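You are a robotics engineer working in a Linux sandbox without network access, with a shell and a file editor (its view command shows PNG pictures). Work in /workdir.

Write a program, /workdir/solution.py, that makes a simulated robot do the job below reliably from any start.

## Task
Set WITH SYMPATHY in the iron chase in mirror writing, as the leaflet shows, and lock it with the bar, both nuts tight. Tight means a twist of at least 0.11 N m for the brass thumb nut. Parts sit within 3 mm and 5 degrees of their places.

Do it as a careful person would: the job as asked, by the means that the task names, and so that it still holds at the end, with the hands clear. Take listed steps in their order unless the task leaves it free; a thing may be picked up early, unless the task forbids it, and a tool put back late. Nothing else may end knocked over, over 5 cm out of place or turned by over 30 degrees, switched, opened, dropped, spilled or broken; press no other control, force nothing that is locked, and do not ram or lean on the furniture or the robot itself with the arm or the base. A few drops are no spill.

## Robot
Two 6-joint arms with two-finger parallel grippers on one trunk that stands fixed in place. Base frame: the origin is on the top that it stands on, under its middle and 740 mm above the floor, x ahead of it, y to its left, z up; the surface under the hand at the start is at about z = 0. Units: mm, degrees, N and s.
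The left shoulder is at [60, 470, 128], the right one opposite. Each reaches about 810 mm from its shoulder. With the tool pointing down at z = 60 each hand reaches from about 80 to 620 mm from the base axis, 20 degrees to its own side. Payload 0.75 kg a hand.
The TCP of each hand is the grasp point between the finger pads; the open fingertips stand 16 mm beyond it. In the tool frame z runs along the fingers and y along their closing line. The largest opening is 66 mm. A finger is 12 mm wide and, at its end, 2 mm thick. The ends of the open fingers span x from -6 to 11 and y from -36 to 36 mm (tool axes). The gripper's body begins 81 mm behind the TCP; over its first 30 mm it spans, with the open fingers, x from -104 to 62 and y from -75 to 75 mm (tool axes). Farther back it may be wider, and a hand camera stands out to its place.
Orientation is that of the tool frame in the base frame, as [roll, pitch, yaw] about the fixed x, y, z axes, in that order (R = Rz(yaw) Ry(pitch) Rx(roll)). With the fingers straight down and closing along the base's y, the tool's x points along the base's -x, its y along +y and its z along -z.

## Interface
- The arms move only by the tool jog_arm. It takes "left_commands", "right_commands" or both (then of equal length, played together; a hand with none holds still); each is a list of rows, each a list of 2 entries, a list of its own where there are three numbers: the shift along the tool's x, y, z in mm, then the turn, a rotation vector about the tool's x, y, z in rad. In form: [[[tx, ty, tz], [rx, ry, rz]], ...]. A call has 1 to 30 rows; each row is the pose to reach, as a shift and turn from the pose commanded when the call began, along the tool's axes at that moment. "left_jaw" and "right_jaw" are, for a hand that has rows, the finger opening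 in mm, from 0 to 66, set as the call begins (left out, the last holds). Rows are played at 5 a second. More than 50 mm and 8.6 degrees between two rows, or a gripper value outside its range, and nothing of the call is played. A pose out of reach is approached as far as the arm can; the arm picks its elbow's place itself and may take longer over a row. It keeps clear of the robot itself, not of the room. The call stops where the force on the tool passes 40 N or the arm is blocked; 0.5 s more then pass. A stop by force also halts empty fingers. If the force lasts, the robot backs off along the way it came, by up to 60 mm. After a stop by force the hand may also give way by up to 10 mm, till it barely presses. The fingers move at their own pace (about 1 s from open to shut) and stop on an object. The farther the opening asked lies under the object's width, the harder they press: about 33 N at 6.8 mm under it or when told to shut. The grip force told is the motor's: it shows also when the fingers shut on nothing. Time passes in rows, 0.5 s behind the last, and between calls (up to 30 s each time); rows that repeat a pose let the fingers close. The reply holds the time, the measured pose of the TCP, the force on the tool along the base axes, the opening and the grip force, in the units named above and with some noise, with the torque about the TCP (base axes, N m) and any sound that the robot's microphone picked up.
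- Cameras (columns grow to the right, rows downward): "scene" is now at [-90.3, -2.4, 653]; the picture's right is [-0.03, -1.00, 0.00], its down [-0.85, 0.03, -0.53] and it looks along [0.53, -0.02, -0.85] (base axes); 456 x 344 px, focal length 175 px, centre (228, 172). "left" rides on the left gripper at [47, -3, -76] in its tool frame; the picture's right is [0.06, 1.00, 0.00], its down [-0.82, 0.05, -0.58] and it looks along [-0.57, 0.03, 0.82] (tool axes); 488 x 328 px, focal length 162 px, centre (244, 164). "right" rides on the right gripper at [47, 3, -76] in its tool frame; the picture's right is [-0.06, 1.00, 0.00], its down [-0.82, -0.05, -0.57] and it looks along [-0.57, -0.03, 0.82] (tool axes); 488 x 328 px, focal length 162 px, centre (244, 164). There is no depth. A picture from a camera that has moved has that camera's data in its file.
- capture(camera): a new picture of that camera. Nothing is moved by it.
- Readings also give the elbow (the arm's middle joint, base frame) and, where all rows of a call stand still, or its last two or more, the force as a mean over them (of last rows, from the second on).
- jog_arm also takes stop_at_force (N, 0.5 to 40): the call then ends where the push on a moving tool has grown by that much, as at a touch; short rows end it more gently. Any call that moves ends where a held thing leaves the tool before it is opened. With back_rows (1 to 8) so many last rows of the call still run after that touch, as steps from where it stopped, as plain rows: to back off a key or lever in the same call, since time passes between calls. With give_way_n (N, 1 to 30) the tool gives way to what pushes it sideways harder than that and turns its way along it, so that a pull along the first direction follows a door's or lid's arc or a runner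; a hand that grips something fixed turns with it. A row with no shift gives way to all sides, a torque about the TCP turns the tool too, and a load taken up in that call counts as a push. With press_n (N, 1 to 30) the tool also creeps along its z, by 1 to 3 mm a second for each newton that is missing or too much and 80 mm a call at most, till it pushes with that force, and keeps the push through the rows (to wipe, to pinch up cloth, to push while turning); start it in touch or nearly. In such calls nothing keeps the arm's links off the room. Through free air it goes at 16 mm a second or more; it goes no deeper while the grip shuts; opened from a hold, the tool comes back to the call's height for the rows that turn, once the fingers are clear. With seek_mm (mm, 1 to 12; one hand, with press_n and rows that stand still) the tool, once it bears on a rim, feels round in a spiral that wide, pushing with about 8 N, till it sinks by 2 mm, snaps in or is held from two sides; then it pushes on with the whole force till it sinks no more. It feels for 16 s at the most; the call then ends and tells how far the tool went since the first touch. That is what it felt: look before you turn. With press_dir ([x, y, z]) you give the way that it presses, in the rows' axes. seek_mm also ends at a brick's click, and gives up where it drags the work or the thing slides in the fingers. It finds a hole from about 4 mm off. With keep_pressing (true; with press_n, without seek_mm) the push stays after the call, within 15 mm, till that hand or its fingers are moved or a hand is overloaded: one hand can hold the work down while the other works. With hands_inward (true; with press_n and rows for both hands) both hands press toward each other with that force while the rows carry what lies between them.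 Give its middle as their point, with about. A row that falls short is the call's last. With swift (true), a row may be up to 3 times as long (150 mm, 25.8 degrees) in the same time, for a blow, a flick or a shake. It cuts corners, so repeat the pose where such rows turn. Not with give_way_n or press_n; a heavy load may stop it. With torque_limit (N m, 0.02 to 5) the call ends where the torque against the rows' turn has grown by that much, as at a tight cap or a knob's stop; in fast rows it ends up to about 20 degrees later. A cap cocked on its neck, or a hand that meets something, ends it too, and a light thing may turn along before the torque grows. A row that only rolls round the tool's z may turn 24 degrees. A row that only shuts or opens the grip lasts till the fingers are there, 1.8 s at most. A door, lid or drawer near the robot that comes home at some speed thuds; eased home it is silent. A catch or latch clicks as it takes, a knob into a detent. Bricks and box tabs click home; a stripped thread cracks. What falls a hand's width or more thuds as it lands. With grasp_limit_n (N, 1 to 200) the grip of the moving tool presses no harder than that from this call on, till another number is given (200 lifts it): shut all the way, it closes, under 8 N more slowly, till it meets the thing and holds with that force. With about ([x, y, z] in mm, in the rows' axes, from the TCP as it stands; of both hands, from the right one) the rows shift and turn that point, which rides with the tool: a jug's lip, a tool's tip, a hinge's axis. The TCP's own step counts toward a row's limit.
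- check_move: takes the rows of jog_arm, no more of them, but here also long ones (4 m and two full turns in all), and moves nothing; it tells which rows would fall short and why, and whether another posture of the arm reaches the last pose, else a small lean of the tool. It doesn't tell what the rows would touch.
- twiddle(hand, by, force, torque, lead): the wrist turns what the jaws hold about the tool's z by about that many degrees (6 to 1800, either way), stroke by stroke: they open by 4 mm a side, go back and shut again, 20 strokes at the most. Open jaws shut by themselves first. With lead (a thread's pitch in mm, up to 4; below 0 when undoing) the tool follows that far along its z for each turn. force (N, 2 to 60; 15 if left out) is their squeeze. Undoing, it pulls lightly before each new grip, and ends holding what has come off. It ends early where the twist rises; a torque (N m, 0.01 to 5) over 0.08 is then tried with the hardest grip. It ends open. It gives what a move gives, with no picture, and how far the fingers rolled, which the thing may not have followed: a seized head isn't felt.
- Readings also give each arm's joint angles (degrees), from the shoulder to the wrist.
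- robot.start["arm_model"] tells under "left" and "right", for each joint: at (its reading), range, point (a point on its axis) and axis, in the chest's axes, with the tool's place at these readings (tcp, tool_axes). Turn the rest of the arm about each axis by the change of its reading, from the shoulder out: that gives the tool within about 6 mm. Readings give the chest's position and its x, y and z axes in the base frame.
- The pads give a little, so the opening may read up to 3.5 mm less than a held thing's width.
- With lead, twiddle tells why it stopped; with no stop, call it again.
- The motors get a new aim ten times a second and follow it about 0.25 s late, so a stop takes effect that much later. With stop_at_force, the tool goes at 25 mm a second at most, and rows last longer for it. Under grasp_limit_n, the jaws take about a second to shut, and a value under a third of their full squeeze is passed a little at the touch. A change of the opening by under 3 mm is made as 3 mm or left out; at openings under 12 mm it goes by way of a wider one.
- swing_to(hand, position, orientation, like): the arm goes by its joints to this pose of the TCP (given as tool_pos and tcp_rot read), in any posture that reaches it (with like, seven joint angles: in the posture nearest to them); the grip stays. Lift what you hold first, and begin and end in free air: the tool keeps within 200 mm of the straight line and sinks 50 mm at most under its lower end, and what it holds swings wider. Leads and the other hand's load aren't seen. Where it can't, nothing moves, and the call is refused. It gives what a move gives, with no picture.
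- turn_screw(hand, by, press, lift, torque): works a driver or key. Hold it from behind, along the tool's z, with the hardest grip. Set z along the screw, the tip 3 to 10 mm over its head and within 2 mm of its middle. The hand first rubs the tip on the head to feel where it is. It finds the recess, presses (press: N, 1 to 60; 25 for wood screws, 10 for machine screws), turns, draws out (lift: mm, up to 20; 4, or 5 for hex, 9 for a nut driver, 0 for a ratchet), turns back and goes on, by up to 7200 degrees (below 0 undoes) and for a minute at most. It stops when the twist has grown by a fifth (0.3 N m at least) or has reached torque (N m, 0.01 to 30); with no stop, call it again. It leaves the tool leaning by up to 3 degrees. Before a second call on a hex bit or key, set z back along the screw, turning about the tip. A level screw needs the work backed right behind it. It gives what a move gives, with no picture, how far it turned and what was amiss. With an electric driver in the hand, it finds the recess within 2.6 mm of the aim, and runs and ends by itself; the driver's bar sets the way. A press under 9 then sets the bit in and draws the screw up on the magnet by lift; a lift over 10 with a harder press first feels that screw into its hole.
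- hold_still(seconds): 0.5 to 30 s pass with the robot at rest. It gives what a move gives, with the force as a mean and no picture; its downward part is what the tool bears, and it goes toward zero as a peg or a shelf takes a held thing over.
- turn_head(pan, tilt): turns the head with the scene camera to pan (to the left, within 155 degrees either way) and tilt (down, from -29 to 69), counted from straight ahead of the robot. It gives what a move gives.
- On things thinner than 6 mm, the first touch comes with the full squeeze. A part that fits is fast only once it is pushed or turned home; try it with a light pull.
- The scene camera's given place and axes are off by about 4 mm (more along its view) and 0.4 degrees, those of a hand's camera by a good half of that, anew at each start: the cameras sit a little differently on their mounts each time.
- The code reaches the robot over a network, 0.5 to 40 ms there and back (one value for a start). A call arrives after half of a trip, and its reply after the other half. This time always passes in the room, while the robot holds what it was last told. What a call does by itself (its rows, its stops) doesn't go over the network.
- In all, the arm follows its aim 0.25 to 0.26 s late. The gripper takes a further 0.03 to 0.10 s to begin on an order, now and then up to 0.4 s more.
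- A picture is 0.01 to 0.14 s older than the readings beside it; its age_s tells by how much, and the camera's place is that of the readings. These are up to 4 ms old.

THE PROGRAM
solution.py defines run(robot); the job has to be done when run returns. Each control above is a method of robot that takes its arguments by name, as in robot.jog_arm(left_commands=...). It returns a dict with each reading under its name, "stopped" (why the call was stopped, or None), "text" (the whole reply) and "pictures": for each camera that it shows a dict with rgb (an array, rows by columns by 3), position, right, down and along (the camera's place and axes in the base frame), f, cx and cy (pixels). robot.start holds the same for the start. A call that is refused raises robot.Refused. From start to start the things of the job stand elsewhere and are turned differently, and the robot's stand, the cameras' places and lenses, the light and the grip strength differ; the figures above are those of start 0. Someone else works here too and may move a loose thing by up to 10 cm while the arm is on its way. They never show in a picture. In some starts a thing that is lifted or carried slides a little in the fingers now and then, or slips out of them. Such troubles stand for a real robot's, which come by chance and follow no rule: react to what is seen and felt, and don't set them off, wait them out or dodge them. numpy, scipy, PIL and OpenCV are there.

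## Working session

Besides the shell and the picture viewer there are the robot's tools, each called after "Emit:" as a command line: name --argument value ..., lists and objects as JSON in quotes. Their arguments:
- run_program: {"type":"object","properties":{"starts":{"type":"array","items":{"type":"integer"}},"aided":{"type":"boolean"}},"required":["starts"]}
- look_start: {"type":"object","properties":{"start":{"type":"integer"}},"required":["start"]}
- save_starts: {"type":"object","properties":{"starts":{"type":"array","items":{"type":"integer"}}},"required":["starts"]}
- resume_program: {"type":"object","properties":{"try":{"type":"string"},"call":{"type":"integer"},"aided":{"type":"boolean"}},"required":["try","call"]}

Start 0 reads:
clock: 0.0
left_tool_pos: [341.5, 86.9, 221.5]
left_tcp_rot: [179.3, -0.6, 179.8]
left_wrist_force: [0.6, 0.1, 0.2]
left_torque: [0.01, 0.04, 0.01]
left_opening: 66.0
left_grasp_force: 0.1
left_joint angles: [53.7, 25.4, 0.0, 55.5, 0.1, 100.0, 53.4]
left_elbow: [167.9, 323.1, 374.0]
right_tool_pos: [273.0, -224.7, 302.5]
right_tcp_rot: [-179.4, -0.5, -179.8]
right_wrist_force: [0.7, 0.7, -0.2]
right_torque: [0.0, 0.0, 0.0]
right_opening: 66.0
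right_grasp_force: 0.0
right_joint angles: [49.0, -4.5, 0.0, 80.9, 0.0, 104.4, 48.7]
right_elbow: [83.9, -443.0, 432.1]
chest position: [0.0, -0.1, 128.0]
chest axes: [[1.0, 0.0004, 0.0], [-0.0004, 1.0, 0.0], [0.0, 0.0, 1.0]]
head pan, tilt: [-2.0, 57.8]
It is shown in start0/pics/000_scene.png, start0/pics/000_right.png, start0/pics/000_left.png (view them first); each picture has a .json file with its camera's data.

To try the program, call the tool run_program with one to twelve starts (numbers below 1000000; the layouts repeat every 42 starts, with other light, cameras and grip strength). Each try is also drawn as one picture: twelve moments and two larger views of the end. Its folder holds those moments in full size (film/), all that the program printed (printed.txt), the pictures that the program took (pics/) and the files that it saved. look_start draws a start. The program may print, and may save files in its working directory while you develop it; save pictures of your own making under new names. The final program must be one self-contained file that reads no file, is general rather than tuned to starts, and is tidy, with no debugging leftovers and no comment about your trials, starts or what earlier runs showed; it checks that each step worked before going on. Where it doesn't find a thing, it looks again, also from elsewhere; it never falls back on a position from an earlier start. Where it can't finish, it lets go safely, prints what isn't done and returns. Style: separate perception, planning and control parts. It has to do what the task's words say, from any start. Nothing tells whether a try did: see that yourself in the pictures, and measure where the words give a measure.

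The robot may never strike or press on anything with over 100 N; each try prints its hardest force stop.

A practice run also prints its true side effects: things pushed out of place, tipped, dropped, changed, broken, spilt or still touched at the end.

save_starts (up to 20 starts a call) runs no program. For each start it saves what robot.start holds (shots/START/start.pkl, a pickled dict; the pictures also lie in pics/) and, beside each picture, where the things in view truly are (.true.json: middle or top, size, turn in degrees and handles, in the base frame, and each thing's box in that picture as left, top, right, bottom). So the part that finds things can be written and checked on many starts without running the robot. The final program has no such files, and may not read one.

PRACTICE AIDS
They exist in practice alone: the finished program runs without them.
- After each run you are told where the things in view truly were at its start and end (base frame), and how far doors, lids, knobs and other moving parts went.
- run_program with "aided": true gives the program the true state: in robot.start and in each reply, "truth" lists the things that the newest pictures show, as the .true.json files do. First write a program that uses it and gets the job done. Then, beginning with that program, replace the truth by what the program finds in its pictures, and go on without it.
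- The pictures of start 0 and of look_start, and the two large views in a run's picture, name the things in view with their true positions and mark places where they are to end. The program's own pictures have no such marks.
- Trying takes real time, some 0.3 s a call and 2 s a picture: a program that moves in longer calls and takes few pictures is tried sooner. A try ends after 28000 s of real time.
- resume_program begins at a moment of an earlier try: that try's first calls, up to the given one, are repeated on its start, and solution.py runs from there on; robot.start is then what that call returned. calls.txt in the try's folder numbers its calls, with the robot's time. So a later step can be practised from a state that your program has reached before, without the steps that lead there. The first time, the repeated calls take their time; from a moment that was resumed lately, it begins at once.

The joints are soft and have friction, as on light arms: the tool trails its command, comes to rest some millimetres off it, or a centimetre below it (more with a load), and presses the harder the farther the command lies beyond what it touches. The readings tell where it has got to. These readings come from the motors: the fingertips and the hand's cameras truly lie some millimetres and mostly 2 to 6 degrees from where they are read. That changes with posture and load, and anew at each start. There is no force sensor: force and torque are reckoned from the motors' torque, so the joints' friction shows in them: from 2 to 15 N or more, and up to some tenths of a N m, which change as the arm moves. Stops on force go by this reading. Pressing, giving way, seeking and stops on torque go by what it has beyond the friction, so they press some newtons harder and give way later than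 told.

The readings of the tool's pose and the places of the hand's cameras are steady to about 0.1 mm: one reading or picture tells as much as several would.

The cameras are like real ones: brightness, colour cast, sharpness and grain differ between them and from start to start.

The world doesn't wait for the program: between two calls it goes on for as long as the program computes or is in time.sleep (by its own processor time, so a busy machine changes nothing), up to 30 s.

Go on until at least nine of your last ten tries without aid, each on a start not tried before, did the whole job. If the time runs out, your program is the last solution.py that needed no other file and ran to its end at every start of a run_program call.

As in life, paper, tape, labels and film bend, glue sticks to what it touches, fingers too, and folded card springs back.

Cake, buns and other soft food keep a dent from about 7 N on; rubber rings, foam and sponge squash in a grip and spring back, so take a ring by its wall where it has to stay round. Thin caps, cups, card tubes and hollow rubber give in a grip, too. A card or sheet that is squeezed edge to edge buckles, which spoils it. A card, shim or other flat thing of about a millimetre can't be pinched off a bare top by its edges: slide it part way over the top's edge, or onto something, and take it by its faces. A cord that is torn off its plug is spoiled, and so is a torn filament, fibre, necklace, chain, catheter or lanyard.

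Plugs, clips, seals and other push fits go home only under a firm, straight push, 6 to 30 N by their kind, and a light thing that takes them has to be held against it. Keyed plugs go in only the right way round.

```bash
cd /workdir; ls -laR . | head -50; cat start0/pics/*.json; nproc; free -g; python3 -V
```

```text
.:
total 16
drwxr-xr-x  4 agent agent 4096 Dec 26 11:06 .
drwxr-xr-x 22 root  root  4096 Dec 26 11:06 ..
drwxr-xr-x  2 agent agent 4096 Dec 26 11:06 pics
drwxr-xr-x  3 agent agent 4096 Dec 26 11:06 start0

./pics:
total 8
drwxr-xr-x 2 agent agent 4096 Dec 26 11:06 .
drwxr-xr-x 4 agent agent 4096 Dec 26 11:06 ..

./start0:
total 12
drwxr-xr-x 3 agent agent 4096 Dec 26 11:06 .
drwxr-xr-x 4 agent agent 4096 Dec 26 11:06 ..
drwxr-xr-x 2 agent agent 4096 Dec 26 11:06 pics

./start0/pics:
total 740
drwxr-xr-x 2 agent agent   4096 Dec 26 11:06 .
drwxr-xr-x 3 agent agent   4096 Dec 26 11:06 ..
-rw-r--r-- 1 agent agent    194 Jan  1  1970 000_left.json
-rw-r--r-- 1 agent agent 263321 Jan  1  1970 000_left.png
-rw-r--r-- 1 agent agent    196 Jan  1  1970 000_right.json
-rw-r--r-- 1 agent agent 223833 Jan  1  1970 000_right.png
-rw-r--r-- 1 agent agent    194 Jan  1  1970 000_scene.json
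-rw-r--r-- 1 agent agent 242807 Jan  1  1970 000_scene.png
{"position": [294.8, 83.0, 297.7], "right": [-0.0559, 0.9983, 0.0127], "down": [0.8218, 0.0388, 0.5686], "along": [0.5671, 0.0423, -0.8226], "f": 161.9, "cx": 244.0, "cy": 164.0, "age_s": 0.016}{"position": [225.7, -221.4, 378.6], "right": [0.0559, 0.9984, -0.0105], "down": [0.8215, -0.04, 0.5687], "along": [0.5674, -0.0404, -0.8225], "f": 161.9, "cx": 244.0, "cy": 164.0, "age_s": 0.014}{"position": [-90.3, -2.4, 653.0], "right": [-0.0338, -0.9994, 0.0], "down": [-0.8461, 0.0286, -0.5322], "along": [0.5319, -0.018, -0.8466], "f": 175.1, "cx": 228.0, "cy": 172.0, "age_s": 0.017}2
               total        used        free      shared  buff/cache   available
Mem:               3           0           3           0           0           3
Swap:              0           0           0
Python 3.13.15
```

View /workdir/start0/pics/000_scene.png

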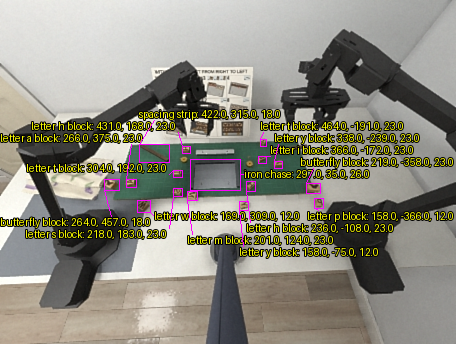

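View /workdir/start0/pics/000_right.png

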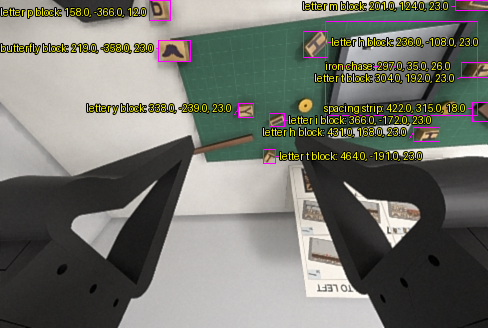

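View /workdir/start0/pics/000_left.png

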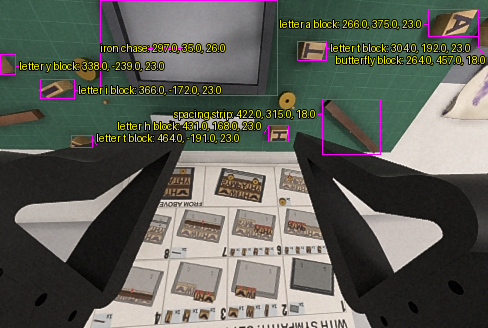

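Emit:
save_starts --starts '[0,1,2,3,4,5,6,7,8,9,10,11,12,13,14,15,16,17,18,19]'

```text
shots/0: start.pkl, pics/000_scene.true.json, pics/000_right.true.json, pics/000_left.true.json
shots/1: start.pkl, pics/000_scene.true.json, pics/000_right.true.json, pics/000_left.true.json
shots/2: start.pkl, pics/000_scene.true.json, pics/000_right.true.json, pics/000_left.true.json
shots/3: start.pkl, pics/000_scene.true.json, pics/000_right.true.json, pics/000_left.true.json
shots/4: start.pkl, pics/000_scene.true.json, pics/000_right.true.json, pics/000_left.true.json
shots/5: start.pkl, pics/000_scene.true.json, pics/000_right.true.json, pics/000_left.true.json
shots/6: start.pkl, pics/000_scene.true.json, pics/000_right.true.json, pics/000_left.true.json
shots/7: start.pkl, pics/000_scene.true.json, pics/000_right.true.json, pics/000_left.true.json
shots/8: start.pkl, pics/000_scene.true.json, pics/000_right.true.json, pics/000_left.true.json
shots/9: start.pkl, pics/000_scene.true.json, pics/000_right.true.json, pics/000_left.true.json
shots/10: start.pkl, pics/000_scene.true.json, pics/000_right.true.json, pics/000_left.true.json
shots/11: start.pkl, pics/000_scene.true.json, pics/000_right.true.json, pics/000_left.true.json
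shots/12: start.pkl, pics/000_scene.true.json, pics/000_right.true.json, pics/000_left.true.json
shots/13: start.pkl, pics/000_scene.true.json, pics/000_right.true.json, pics/000_left.true.json
shots/14: start.pkl, pics/000_scene.true.json, pics/000_right.true.json, pics/000_left.true.json
shots/15: start.pkl, pics/000_scene.true.json, pics/000_right.true.json, pics/000_left.true.json
shots/16: start.pkl, pics/000_scene.true.json, pics/000_right.true.json, pics/000_left.true.json
shots/17: start.pkl, pics/000_scene.true.json, pics/000_right.true.json, pics/000_left.true.json
shots/18: start.pkl, pics/000_scene.true.json, pics/000_right.true.json, pics/000_left.true.json
shots/19: start.pkl, pics/000_scene.true.json, pics/000_right.true.json, pics/000_left.true.json
```

Emit:
look_start --start 1

```text
clock: 0.0
left_tool_pos: [344.8, 74.2, 220.9]
left_tcp_rot: [179.1, -0.6, 179.8]
left_wrist_force: [0.2, -0.5, 0.4]
left_torque: [0.03, 0.01, 0.02]
left_opening: 66.0
left_grasp_force: 0.0
left_joint angles: [54.3, 28.9, 0.0, 49.8, 0.0, 102.4, 54.0]
left_elbow: [175.0, 310.1, 362.0]
right_tool_pos: [441.3, -353.5, 222.5]
right_tcp_rot: [-179.8, -0.7, -179.9]
right_wrist_force: [0.3, 0.1, -1.1]
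right_torque: [-0.01, 0.0, 0.03]
right_opening: 66.0
right_grasp_force: 0.1
right_joint angles: [17.0, 8.1, 0.0, 80.8, 0.0, 91.9, 16.9]
right_elbow: [157.1, -440.1, 417.0]
chest position: [0.0, -0.1, 128.0]
chest axes: [[1.0, 0.0, 0.0], [0.0, 1.0, 0.0], [0.0, 0.0, 1.0]]
head pan, tilt: [4.4, 50.9]
pictures: runs/002_start1/pics/000_scene.png, runs/002_start1/pics/000_right.png, runs/002_start1/pics/000_left.png
```

```bash
cd /workdir; ls -R runs shots/0; python3 -c "
import json
for c in ['scene','left','right']:
    d=json.load(open(f'shots/0/pics/000_{c}.true.json'))
    print(c, type(d))
    if isinstance(d,dict):
        for k,v in d.items(): print(k,v)
    else:
        for v in d: print(v)
"
python3 -c "
import pickle
d=pickle.load(open('shots/0/start.pkl','rb'))
for k,v in d.items():
    if k=='pictures':
        for c,p in v.items(): print(c,{a:(b if a!='rgb' else b.shape) for a,b in p.items()})
    else: print(k,repr(v))
"; pip list 2>/dev/null; which gcc g++ cc clang
```

```text
runs:
002_start1

runs/002_start1:
pics

runs/002_start1/pics:
000_left.json
000_left.png
000_right.json
000_right.png
000_scene.json
000_scene.png

shots/0:
pics
start.pkl

shots/0/pics:
000_left.json
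000_left.png
000_left.true.json
000_right.json
000_right.png
000_right.true.json
000_scene.json
000_scene.png
000_scene.true.json
scene <class 'dict'>
time_s 0.0
things [{'name': 'iron chase', 'centre': [297.0, 35.0, 26.0], 'size': [199.0, 131.0, 30.0], 'yaw': -90.0, 'tilt': 0, 'foot_top_z': [11.0, 41.0], 'box': [190, 159, 240, 190]}, {'name': 'butterfly block', 'centre': [219.0, -358.0, 23.0], 'size': [44.0, 30.0, 23.0], 'yaw': -98.0, 'tilt': 0, 'foot_top_z': [11.0, 34.0], 'box': [306, 183, 320, 193]}, {'name': 'letter w block', 'centre': [169.0, 309.0, 12.0], 'size': [29.0, 30.0, 23.0], 'yaw': 58.0, 'tilt': 0, 'foot_top_z': [0.0, 23.0], 'box': [137, 200, 150, 212]}, {'name': 'letter i block', 'centre': [366.0, -172.0, 23.0], 'size': [12.0, 30.0, 23.0], 'yaw': -158.0, 'tilt': 0, 'foot_top_z': [11.0, 34.0], 'box': [258, 156, 266, 163]}, {'name': 'letter t block', 'centre': [304.0, 192.0, 23.0], 'size': [19.0, 30.0, 23.0], 'yaw': 179.0, 'tilt': 0, 'foot_top_z': [11.0, 34.0], 'box': [173, 170, 182, 177]}, {'name': 'letter h block', 'centre': [236.0, -108.0, 23.0], 'size': [22.0, 30.0, 23.0], 'yaw': -139.0, 'tilt': 0, 'foot_top_z': [11.0, 34.0], 'box': [246, 181, 255, 191]}, {'name': 'butterfly block', 'centre': [264.0, 457.0, 18.0], 'size': [44.0, 30.0, 23.0], 'yaw': -118.0, 'tilt': 14, 'foot_top_z': [0.0, 35.0], 'box': [104, 179, 119, 190]}, {'name': 'letter s block', 'centre': [218.0, 183.0, 23.0], 'size': [18.0, 30.0, 23.0], 'yaw': 167.0, 'tilt': 0, 'foot_top_z': [11.0, 34.0], 'box': [173, 188, 182, 196]}, {'name': 'letter y block', 'centre': [338.0, -239.0, 23.0], 'size': [21.0, 30.0, 23.0], 'yaw': 2.0, 'tilt': 0, 'foot_top_z': [11.0, 34.0], 'box': [274, 161, 282, 168]}, {'name': 'letter m block', 'centre': [201.0, 124.0, 23.0], 'size': [27.0, 30.0, 23.0], 'yaw': 168.0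, 'tilt': 0, 'foot_top_z': [11.0, 34.0], 'box': [187, 191, 197, 200]}, {'name': 'letter p block', 'centre': [158.0, -366.0, 12.0], 'size': [20.0, 30.0, 23.0], 'yaw': -95.0, 'tilt': 0, 'foot_top_z': [0.0, 23.0], 'box': [314, 198, 323, 208]}, {'name': 'letter a block', 'centre': [266.0, 375.0, 23.0], 'size': [23.0, 30.0, 23.0], 'yaw': 10.0, 'tilt': 0, 'foot_top_z': [11.0, 34.0], 'box': [126, 179, 136, 187]}, {'name': 'letter t block', 'centre': [464.0, -191.0, 23.0], 'size': [19.0, 30.0, 23.0], 'yaw': 59.0, 'tilt': 0, 'foot_top_z': [11.0, 34.0], 'box': [260, 139, 266, 146]}, {'name': 'letter h block', 'centre': [431.0, 168.0, 23.0], 'size': [22.0, 30.0, 23.0], 'yaw': -179.0, 'tilt': 0, 'foot_top_z': [11.0, 34.0], 'box': [182, 146, 190, 153]}, {'name': 'letter y block', 'centre': [158.0, -75.0, 12.0], 'size': [21.0, 30.0, 23.0], 'yaw': -166.0, 'tilt': 0, 'foot_top_z': [0.0, 23.0], 'box': [239, 201, 248, 210]}, {'name': 'spacing strip', 'centre': [422.0, 315.0, 18.0], 'size': [171.0, 14.0, 13.0], 'yaw': -123.0, 'tilt': 0, 'foot_top_z': [11.0, 24.0], 'box': [139, 144, 169, 162]}]
left <class 'dict'>
time_s 0.0
things [{'name': 'iron chase', 'centre': [297.0, 35.0, 26.0], 'size': [199.0, 131.0, 30.0], 'yaw': -90.0, 'tilt': 0, 'foot_top_z': [11.0, 41.0], 'box': [100, 0, 277, 95]}, {'name': 'butterfly block', 'centre': [219.0, -358.0, 23.0], 'size': [44.0, 30.0, 23.0], 'yaw': -98.0, 'tilt': 0, 'foot_top_z': [11.0, 34.0]}, {'name': 'letter w block', 'centre': [169.0, 309.0, 12.0], 'size': [29.0, 30.0, 23.0], 'yaw': 58.0, 'tilt': 0, 'foot_top_z': [0.0, 23.0]}, {'name': 'letter i block', 'centre': [366.0, -172.0, 23.0], 'size': [12.0, 30.0, 23.0], 'yaw': -158.0, 'tilt': 0, 'foot_top_z': [11.0, 34.0], 'box': [40, 79, 74, 98]}, {'name': 'letter t block', 'centre': [304.0, 192.0, 23.0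], 'size': [19.0, 30.0, 23.0], 'yaw': 179.0, 'tilt': 0, 'foot_top_z': [11.0, 34.0], 'box': [297, 41, 326, 60]}, {'name': 'letter h block', 'centre': [236.0, -108.0, 23.0], 'size': [22.0, 30.0, 23.0], 'yaw': -139.0, 'tilt': 0, 'foot_top_z': [11.0, 34.0]}, {'name': 'butterfly block', 'centre': [264.0, 457.0, 18.0], 'size': [44.0, 30.0, 23.0], 'yaw': -118.0, 'tilt': 14, 'foot_top_z': [0.0, 35.0], 'box': [478, 17, 488, 47]}, {'name': 'letter s block', 'centre': [218.0, 183.0, 23.0], 'size': [18.0, 30.0, 23.0], 'yaw': 167.0, 'tilt': 0, 'foot_top_z': [11.0, 34.0]}, {'name': 'letter y block', 'centre': [338.0, -239.0, 23.0], 'size': [21.0, 30.0, 23.0], 'yaw': 2.0, 'tilt': 0, 'foot_top_z': [11.0, 34.0], 'box': [0, 54, 15, 74]}, {'name': 'letter m block', 'centre': [201.0, 124.0, 23.0], 'size': [27.0, 30.0, 23.0], 'yaw': 168.0, 'tilt': 0, 'foot_top_z': [11.0, 34.0]}, {'name': 'letter p block', 'centre': [158.0, -366.0, 12.0], 'size': [20.0, 30.0, 23.0], 'yaw': -95.0, 'tilt': 0, 'foot_top_z': [0.0, 23.0]}, {'name': 'letter a block', 'centre': [266.0, 375.0, 23.0], 'size': [23.0, 30.0, 23.0], 'yaw': 10.0, 'tilt': 0, 'foot_top_z': [11.0, 34.0], 'box': [428, 9, 478, 36]}, {'name': 'letter t block', 'centre': [464.0, -191.0, 23.0], 'size': [19.0, 30.0, 23.0], 'yaw': 59.0, 'tilt': 0, 'foot_top_z': [11.0, 34.0], 'box': [71, 135, 92, 147]}, {'name': 'letter h block', 'centre': [431.0, 168.0, 23.0], 'size': [22.0, 30.0, 23.0], 'yaw': -179.0, 'tilt': 0, 'foot_top_z': [11.0, 34.0], 'box': [268, 125, 288, 141]}, {'name': 'letter y block', 'centre': [158.0, -75.0, 12.0], 'size': [21.0, 30.0, 23.0], 'yaw': -166.0, 'tilt': 0, 'foot_top_z': [0.0, 23.0]}, {'name': 'spacing strip', 'centre': [422.0, 315.0, 18.0], 'size': [171.0, 14.0, 13.0], 'yaw': -123.0, 'tilt': 0, 'foot_top_z': [11.0, 24.0], 'box':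 [322, 99, 380, 154]}]
right <class 'dict'>
time_s 0.0
things [{'name': 'iron chase', 'centre': [297.0, 35.0, 26.0], 'size': [199.0, 131.0, 30.0], 'yaw': -90.0, 'tilt': 0, 'foot_top_z': [11.0, 41.0], 'box': [325, 21, 477, 115]}, {'name': 'butterfly block', 'centre': [219.0, -358.0, 23.0], 'size': [44.0, 30.0, 23.0], 'yaw': -98.0, 'tilt': 0, 'foot_top_z': [11.0, 34.0], 'box': [158, 40, 190, 61]}, {'name': 'letter w block', 'centre': [169.0, 309.0, 12.0], 'size': [29.0, 30.0, 23.0], 'yaw': 58.0, 'tilt': 0, 'foot_top_z': [0.0, 23.0]}, {'name': 'letter i block', 'centre': [366.0, -172.0, 23.0], 'size': [12.0, 30.0, 23.0], 'yaw': -158.0, 'tilt': 0, 'foot_top_z': [11.0, 34.0], 'box': [269, 113, 284, 126]}, {'name': 'letter t block', 'centre': [304.0, 192.0, 23.0], 'size': [19.0, 30.0, 23.0], 'yaw': 179.0, 'tilt': 0, 'foot_top_z': [11.0, 34.0], 'box': [461, 62, 488, 77]}, {'name': 'letter h block', 'centre': [236.0, -108.0, 23.0], 'size': [22.0, 30.0, 23.0], 'yaw': -139.0, 'tilt': 0, 'foot_top_z': [11.0, 34.0], 'box': [303, 31, 327, 57]}, {'name': 'butterfly block', 'centre': [264.0, 457.0, 18.0], 'size': [44.0, 30.0, 23.0], 'yaw': -118.0, 'tilt': 14, 'foot_top_z': [0.0, 35.0]}, {'name': 'letter s block', 'centre': [218.0, 183.0, 23.0], 'size': [18.0, 30.0, 23.0], 'yaw': 167.0, 'tilt': 0, 'foot_top_z': [11.0, 34.0]}, {'name': 'letter y block', 'centre': [338.0, -239.0, 23.0], 'size': [21.0, 30.0, 23.0], 'yaw': 2.0, 'tilt': 0, 'foot_top_z': [11.0, 34.0], 'box': [238, 103, 253, 117]}, {'name': 'letter m block', 'centre': [201.0, 124.0, 23.0], 'size': [27.0, 30.0, 23.0], 'yaw': 168.0, 'tilt': 0, 'foot_top_z': [11.0, 34.0], 'box': [455, 0, 488, 10]}, {'name': 'letter p block', 'centre': [158.0, -366.0, 12.0], 'size': [20.0, 30.0, 23.0], 'yaw': -95.0, 'tilt': 0, 'foot_top_z': [0.0,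 23.0], 'box': [149, 0, 170, 20]}, {'name': 'letter a block', 'centre': [266.0, 375.0, 23.0], 'size': [23.0, 30.0, 23.0], 'yaw': 10.0, 'tilt': 0, 'foot_top_z': [11.0, 34.0]}, {'name': 'letter t block', 'centre': [464.0, -191.0, 23.0], 'size': [19.0, 30.0, 23.0], 'yaw': 59.0, 'tilt': 0, 'foot_top_z': [11.0, 34.0], 'box': [263, 149, 275, 163]}, {'name': 'letter h block', 'centre': [431.0, 168.0, 23.0], 'size': [22.0, 30.0, 23.0], 'yaw': -179.0, 'tilt': 0, 'foot_top_z': [11.0, 34.0], 'box': [413, 127, 439, 141]}, {'name': 'letter y block', 'centre': [158.0, -75.0, 12.0], 'size': [21.0, 30.0, 23.0], 'yaw': -166.0, 'tilt': 0, 'foot_top_z': [0.0, 23.0]}, {'name': 'spacing strip', 'centre': [422.0, 315.0, 18.0], 'size': [171.0, 14.0, 13.0], 'yaw': -123.0, 'tilt': 0, 'foot_top_z': [11.0, 24.0], 'box': [472, 102, 488, 121]}]
stopped None
text 'clock: 0.0\nleft_tool_pos: [341.5, 86.9, 221.5]\nleft_tcp_rot: [179.3, -0.6, 179.8]\nleft_wrist_force: [0.6, 0.1, 0.2]\nleft_torque: [0.01, 0.04, 0.01]\nleft_opening: 66.0\nleft_grasp_force: 0.1\nleft_joint angles: [53.7, 25.4, 0.0, 55.5, 0.1, 100.0, 53.4]\nleft_elbow: [167.9, 323.1, 374.0]\nright_tool_pos: [273.0, -224.7, 302.5]\nright_tcp_rot: [-179.4, -0.5, -179.8]\nright_wrist_force: [0.7, 0.7, -0.2]\nright_torque: [0.0, 0.0, 0.0]\nright_opening: 66.0\nright_grasp_force: 0.0\nright_joint angles: [49.0, -4.5, 0.0, 80.9, 0.0, 104.4, 48.7]\nright_elbow: [83.9, -443.0, 432.1]\nchest position: [0.0, -0.1, 128.0]\nchest axes: [[1.0, 0.0004, 0.0], [-0.0004, 1.0, 0.0], [0.0, 0.0, 1.0]]\nhead pan, tilt: [-2.0, 57.8]'
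clock 0.0
left_tool_pos [341.5, 86.9, 221.5]
left_tcp_rot [179.3, -0.6, 179.8]
left_wrist_force [0.6, 0.1, 0.2]
left_torque [0.01, 0.04, 0.01]
left_opening 66.0
left_grasp_force 0.1
left_joint angles [53.7, 25.4, 0.0, 55.5, 0.1, 100.0, 53.4]
left_elbow [167.9, 323.1, 374.0]
right_tool_pos [273.0, -224.7, 302.5]
right_tcp_rot [-179.4, -0.5, -179.8]
right_wrist_force [0.7, 0.7, -0.2]
right_torque [0.0, 0.0, 0.0]
right_opening 66.0
right_grasp_force 0.0
right_joint angles [49.0, -4.5, 0.0, 80.9, 0.0, 104.4, 48.7]
right_elbow [83.9, -443.0, 432.1]
chest position [0.0, -0.1, 128.0]
chest axes [[1.0, 0.0004, 0.0], [-0.0004, 1.0, 0.0], [0.0, 0.0, 1.0]]
head pan, tilt [-2.0, 57.8]
scene {'position': array([-90.3,  -2.4, 653. ]), 'right': array([-0.0338, -0.9994,  0.    ]), 'down': array([-0.8461,  0.0286, -0.5322]), 'along': array([ 0.5319, -0.018 , -0.8466]), 'f': 175.1, 'cx': 228.0, 'cy': 172.0, 'age_s': 0.017, 'rgb': (344, 456, 3)}
right {'position': array([ 225.7, -221.4,  378.6]), 'right': array([ 0.0559,  0.9984, -0.0105]), 'down': array([ 0.8215, -0.04  ,  0.5687]), 'along': array([ 0.5674, -0.0404, -0.8225]), 'f': 161.9, 'cx': 244.0, 'cy': 164.0, 'age_s': 0.014, 'rgb': (328, 488, 3)}
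left {'position': array([294.8,  83. , 297.7]), 'right': array([-0.0559,  0.9983,  0.0127]), 'down': array([0.8218, 0.0388, 0.5686]), 'along': array([ 0.5671,  0.0423, -0.8226]), 'f': 161.9, 'cx': 244.0, 'cy': 164.0, 'age_s': 0.016, 'rgb': (328, 488, 3)}
arm_model {'left': {'at': [53.66, 25.39, 0.0, 55.5, 0.08, 100.04, 53.4], 'range': [[-175.0, 175.0], [-104.0, 70.0], [0.0, 0.0], [2.0, 178.0], [-175.0, 175.0], [-105.0, 126.0], [-175.0, 175.0]], 'point': [[60.0, 470.0, -48.0], [60.0, 470.0, 0.0], [60.0, 470.0, 0.0], [168.1, 323.1, 245.5], [285.1, 164.0, 277.2], [343.6, 84.4, 293.0], [342.5, 85.7, 188.3]], 'axis': [[0.0, 0.0, -1.0], [0.8055, 0.5925, 0.0], [0.0, 0.0, 0.0], [0.8055, 0.5925, 0.0], [-0.5851, 0.7954, -0.1583], [0.8057, 0.5924, -0.0014], [0.0107, -0.0123, 0.9999]], 'slides': [False, False, False, False, False, False, False], 'tcp': [341.5, 86.9, 93.3], 'tool_axes': [[-0.9999, 0.0039, 0.01], [0.004, 0.9999, 0.0122], [-0.01, 0.0123, -0.9999]]}, 'right': {'at': [48.98, -4.49, 0.0, 80.94, 0.05, 104.37, 48.73], 'range': [[-175.0, 175.0], [-104.0, 70.0], [0.0, 0.0], [2.0, 178.0], [-175.0, 175.0], [-105.0, 126.0], [-175.0, 175.0]], 'point': [[60.0, -470.0, -48.0], [60.0, -470.0, 0.0], [60.0, -470.0, 0.0], [83.6, -442.9, 303.8], [211.2, -296.2, 350.6], [275.0, -222.9, 374.1], [273.9, -223.9, 269.3]], 'axis': [[0.0, 0.0, 1.0], [-0.7545, 0.6563, 0.0], [0.0, 0.0, 0.0], [-0.7545, 0.6563, 0.0], [0.638, 0.7335, 0.2343], [-0.7546, 0.6562, 0.0008], [-0.01, -0.0102, -0.9999]], 'slides': [False, False, False, False, False, False, False], 'tcp': [273.1, -224.9, 174.3], 'tool_axes': [[-1.0, -0.0037, 0.0092], [-0.0038, 0.9999, -0.0102], [-0.0092, -0.0102, -0.9999]]}}which: no gcc in (/usr/local/sbin:/usr/local/bin:/usr/sbin:/usr/bin:/sbin:/bin)
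which: no g++ in (/usr/local/sbin:/usr/local/bin:/usr/sbin:/usr/bin:/sbin:/bin)
which: no cc in (/usr/local/sbin:/usr/local/bin:/usr/sbin:/usr/bin:/sbin:/bin)
which: no clang in (/usr/local/sbin:/usr/local/bin:/usr/sbin:/usr/bin:/sbin:/bin)
```

View /workdir/runs/002_start1/pics/000_scene.png

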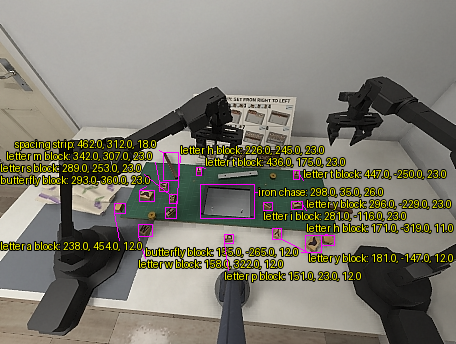

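View /workdir/tmp/scene.png

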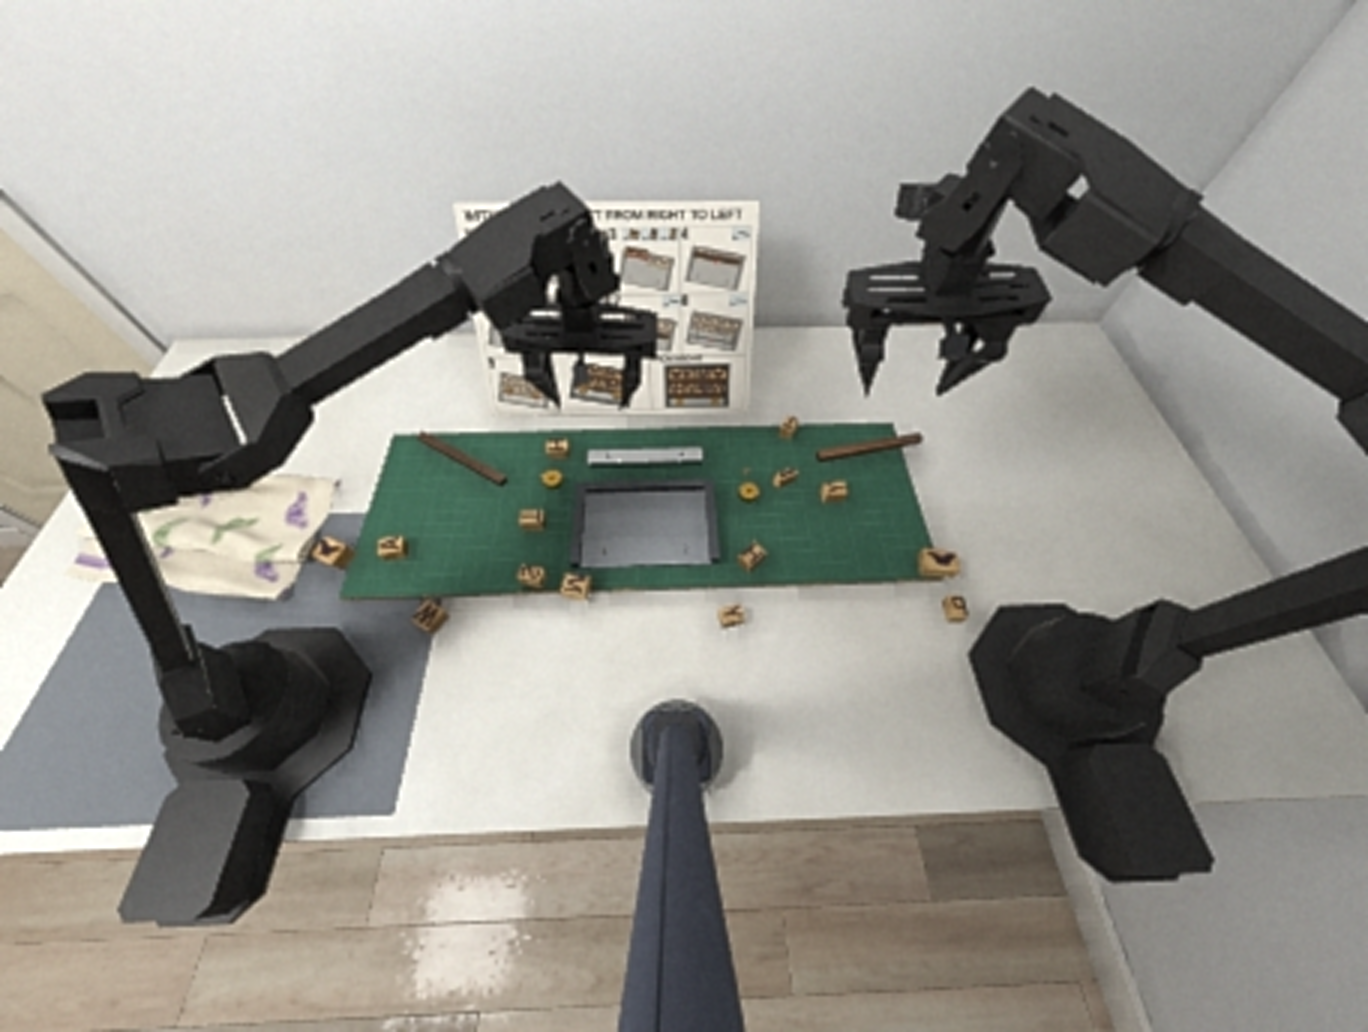

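View /workdir/tmp/left.png

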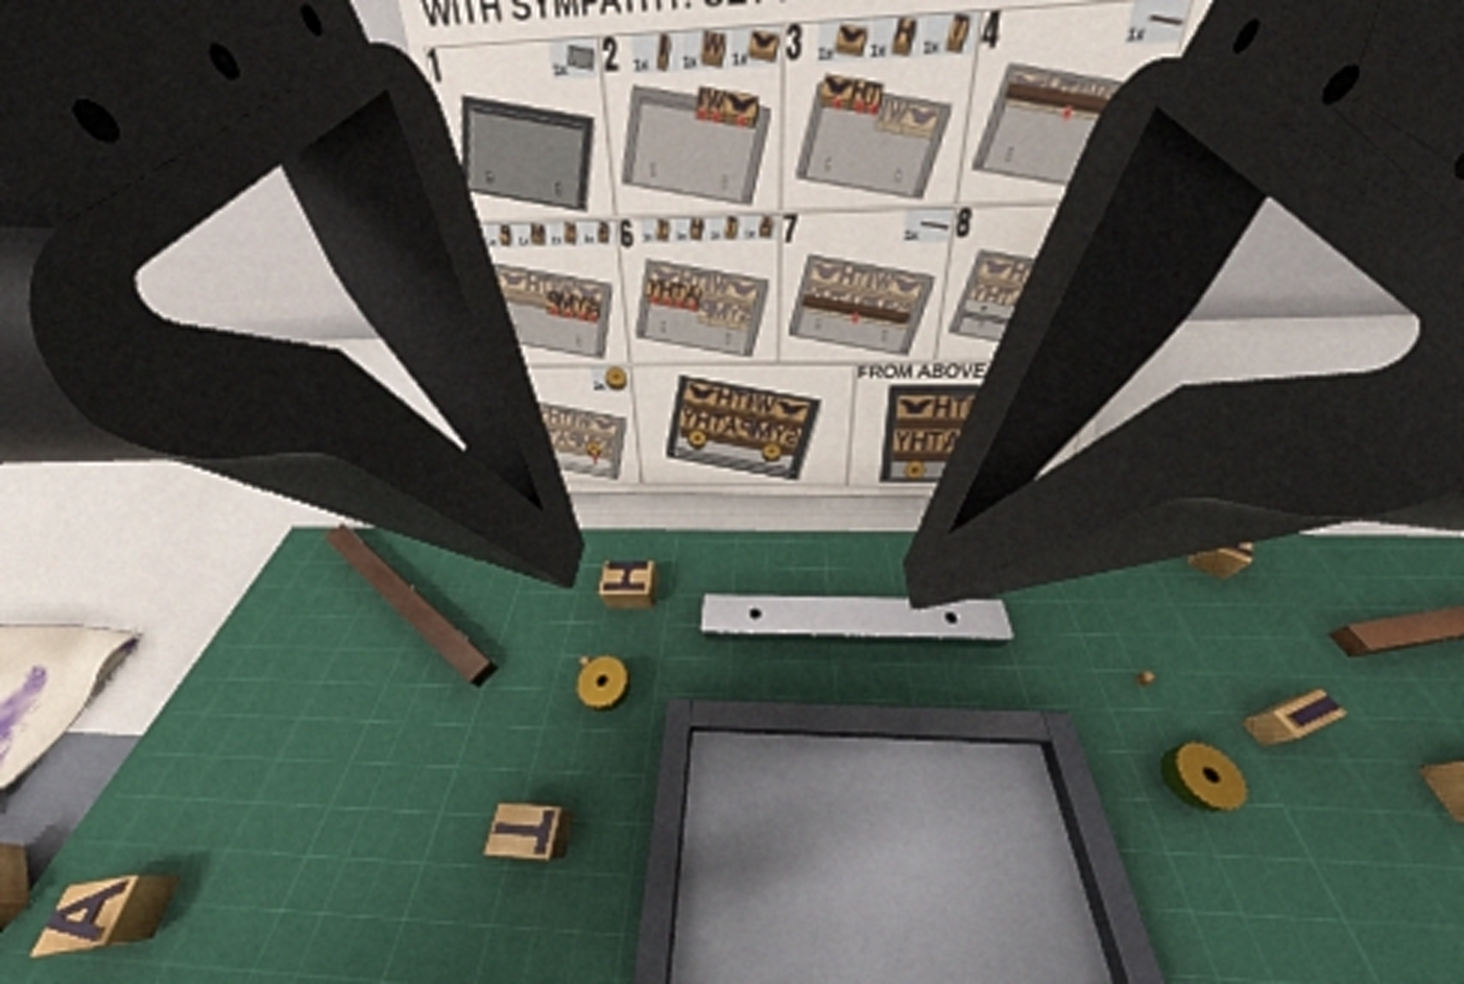

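View /workdir/tmp/right.png

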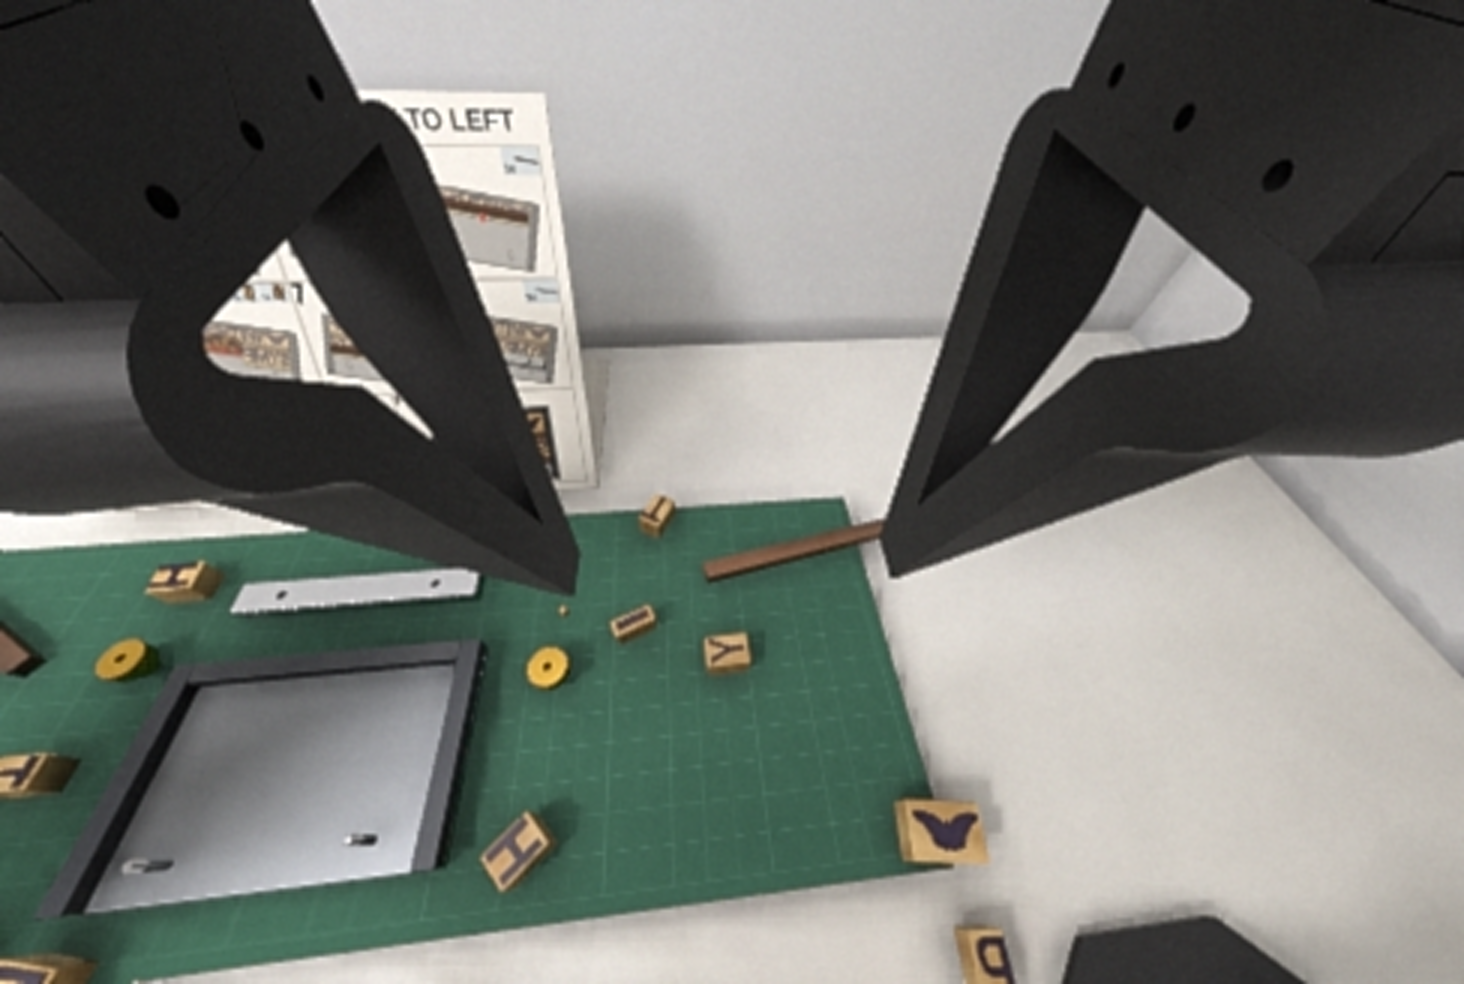

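Emit:
save_starts --starts '[20,21,22,23,24,25,26,27,28,29,30,31,32,33,34,35,36,37,38,39]'

```text
shots/20: start.pkl, pics/000_scene.true.json, pics/000_right.true.json, pics/000_left.true.json
shots/21: start.pkl, pics/000_scene.true.json, pics/000_right.true.json, pics/000_left.true.json
shots/22: start.pkl, pics/000_scene.true.json, pics/000_right.true.json, pics/000_left.true.json
shots/23: start.pkl, pics/000_scene.true.json, pics/000_right.true.json, pics/000_left.true.json
shots/24: start.pkl, pics/000_scene.true.json, pics/000_right.true.json, pics/000_left.true.json
shots/25: start.pkl, pics/000_scene.true.json, pics/000_right.true.json, pics/000_left.true.json
shots/26: start.pkl, pics/000_scene.true.json, pics/000_right.true.json, pics/000_left.true.json
shots/27: start.pkl, pics/000_scene.true.json, pics/000_right.true.json, pics/000_left.true.json
shots/28: start.pkl, pics/000_scene.true.json, pics/000_right.true.json, pics/000_left.true.json
shots/29: start.pkl, pics/000_scene.true.json, pics/000_right.true.json, pics/000_left.true.json
shots/30: start.pkl, pics/000_scene.true.json, pics/000_right.true.json, pics/000_left.true.json
shots/31: start.pkl, pics/000_scene.true.json, pics/000_right.true.json, pics/000_left.true.json
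shots/32: start.pkl, pics/000_scene.true.json, pics/000_right.true.json, pics/000_left.true.json
shots/33: start.pkl, pics/000_scene.true.json, pics/000_right.true.json, pics/000_left.true.json
shots/34: start.pkl, pics/000_scene.true.json, pics/000_right.true.json, pics/000_left.true.json
shots/35: start.pkl, pics/000_scene.true.json, pics/000_right.true.json, pics/000_left.true.json
shots/36: start.pkl, pics/000_scene.true.json, pics/000_right.true.json, pics/000_left.true.json
shots/37: start.pkl, pics/000_scene.true.json, pics/000_right.true.json, pics/000_left.true.json
shots/38: start.pkl, pics/000_scene.true.json, pics/000_right.true.json, pics/000_left.true.json
shots/39: start.pkl, pics/000_scene.true.json, pics/000_right.true.json, pics/000_left.true.json
```

Emit:
save_starts --starts '[40,41,42,43,44,45,46,47,48,49,50,51,52,53,54,55,56,57,58,59]'

```text
shots/40: start.pkl, pics/000_scene.true.json, pics/000_right.true.json, pics/000_left.true.json
shots/41: start.pkl, pics/000_scene.true.json, pics/000_right.true.json, pics/000_left.true.json
shots/42: start.pkl, pics/000_scene.true.json, pics/000_right.true.json, pics/000_left.true.json
shots/43: start.pkl, pics/000_scene.true.json, pics/000_right.true.json, pics/000_left.true.json
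shots/44: start.pkl, pics/000_scene.true.json, pics/000_right.true.json, pics/000_left.true.json
shots/45: start.pkl, pics/000_scene.true.json, pics/000_right.true.json, pics/000_left.true.json
shots/46: start.pkl, pics/000_scene.true.json, pics/000_right.true.json, pics/000_left.true.json
shots/47: start.pkl, pics/000_scene.true.json, pics/000_right.true.json, pics/000_left.true.json
shots/48: start.pkl, pics/000_scene.true.json, pics/000_right.true.json, pics/000_left.true.json
shots/49: start.pkl, pics/000_scene.true.json, pics/000_right.true.json, pics/000_left.true.json
shots/50: start.pkl, pics/000_scene.true.json, pics/000_right.true.json, pics/000_left.true.json
shots/51: start.pkl, pics/000_scene.true.json, pics/000_right.true.json, pics/000_left.true.json
shots/52: start.pkl, pics/000_scene.true.json, pics/000_right.true.json, pics/000_left.true.json
shots/53: start.pkl, pics/000_scene.true.json, pics/000_right.true.json, pics/000_left.true.json
shots/54: start.pkl, pics/000_scene.true.json, pics/000_right.true.json, pics/000_left.true.json
shots/55: start.pkl, pics/000_scene.true.json, pics/000_right.true.json, pics/000_left.true.json
shots/56: start.pkl, pics/000_scene.true.json, pics/000_right.true.json, pics/000_left.true.json
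shots/57: start.pkl, pics/000_scene.true.json, pics/000_right.true.json, pics/000_left.true.json
shots/58: start.pkl, pics/000_scene.true.json, pics/000_right.true.json, pics/000_left.true.json
shots/59: start.pkl, pics/000_scene.true.json, pics/000_right.true.json, pics/000_left.true.json
```

```bash
cd /workdir; cat > tmp/mont.py <<'E'
import pickle,cv2,numpy as np,sys,json
def ortho(p,z,x0,x1,y0,y1,s):
    xs=np.arange(x1,x0,-1/s); ys=np.arange(y1,y0,-1/s)
    X,Y=np.meshgrid(xs,ys,indexing='ij')
    P=np.stack([X,Y,np.full_like(X,z)],-1)-p['position']
    d=P@p['along']
    u=p['cx']+p['f']*(P@p['right'])/d-.5; v=p['cy']+p['f']*(P@p['down'])/d-.5
    return cv2.remap(p['rgb'],u.astype('f4'),v.astype('f4'),cv2.INTER_CUBIC)
for g in range(4):
    ims=[]
    for s in range(g*12,g*12+12):
        d=pickle.load(open(f'shots/{s}/start.pkl','rb'))
        im=ortho(d['pictures']['scene'],20,50,640,-620,620,0.52).copy()
        cv2.putText(im,str(s),(5,20),0,.7,(255,0,0),2)
        ims.append(im)
    M=np.vstack([np.hstack(ims[i:i+3]) for i in range(0,12,3)])
    cv2.imwrite(f'tmp/m{g}.png',M[:,:,::-1])
E
python3 tmp/mont.py
```

```text
(no output)
```

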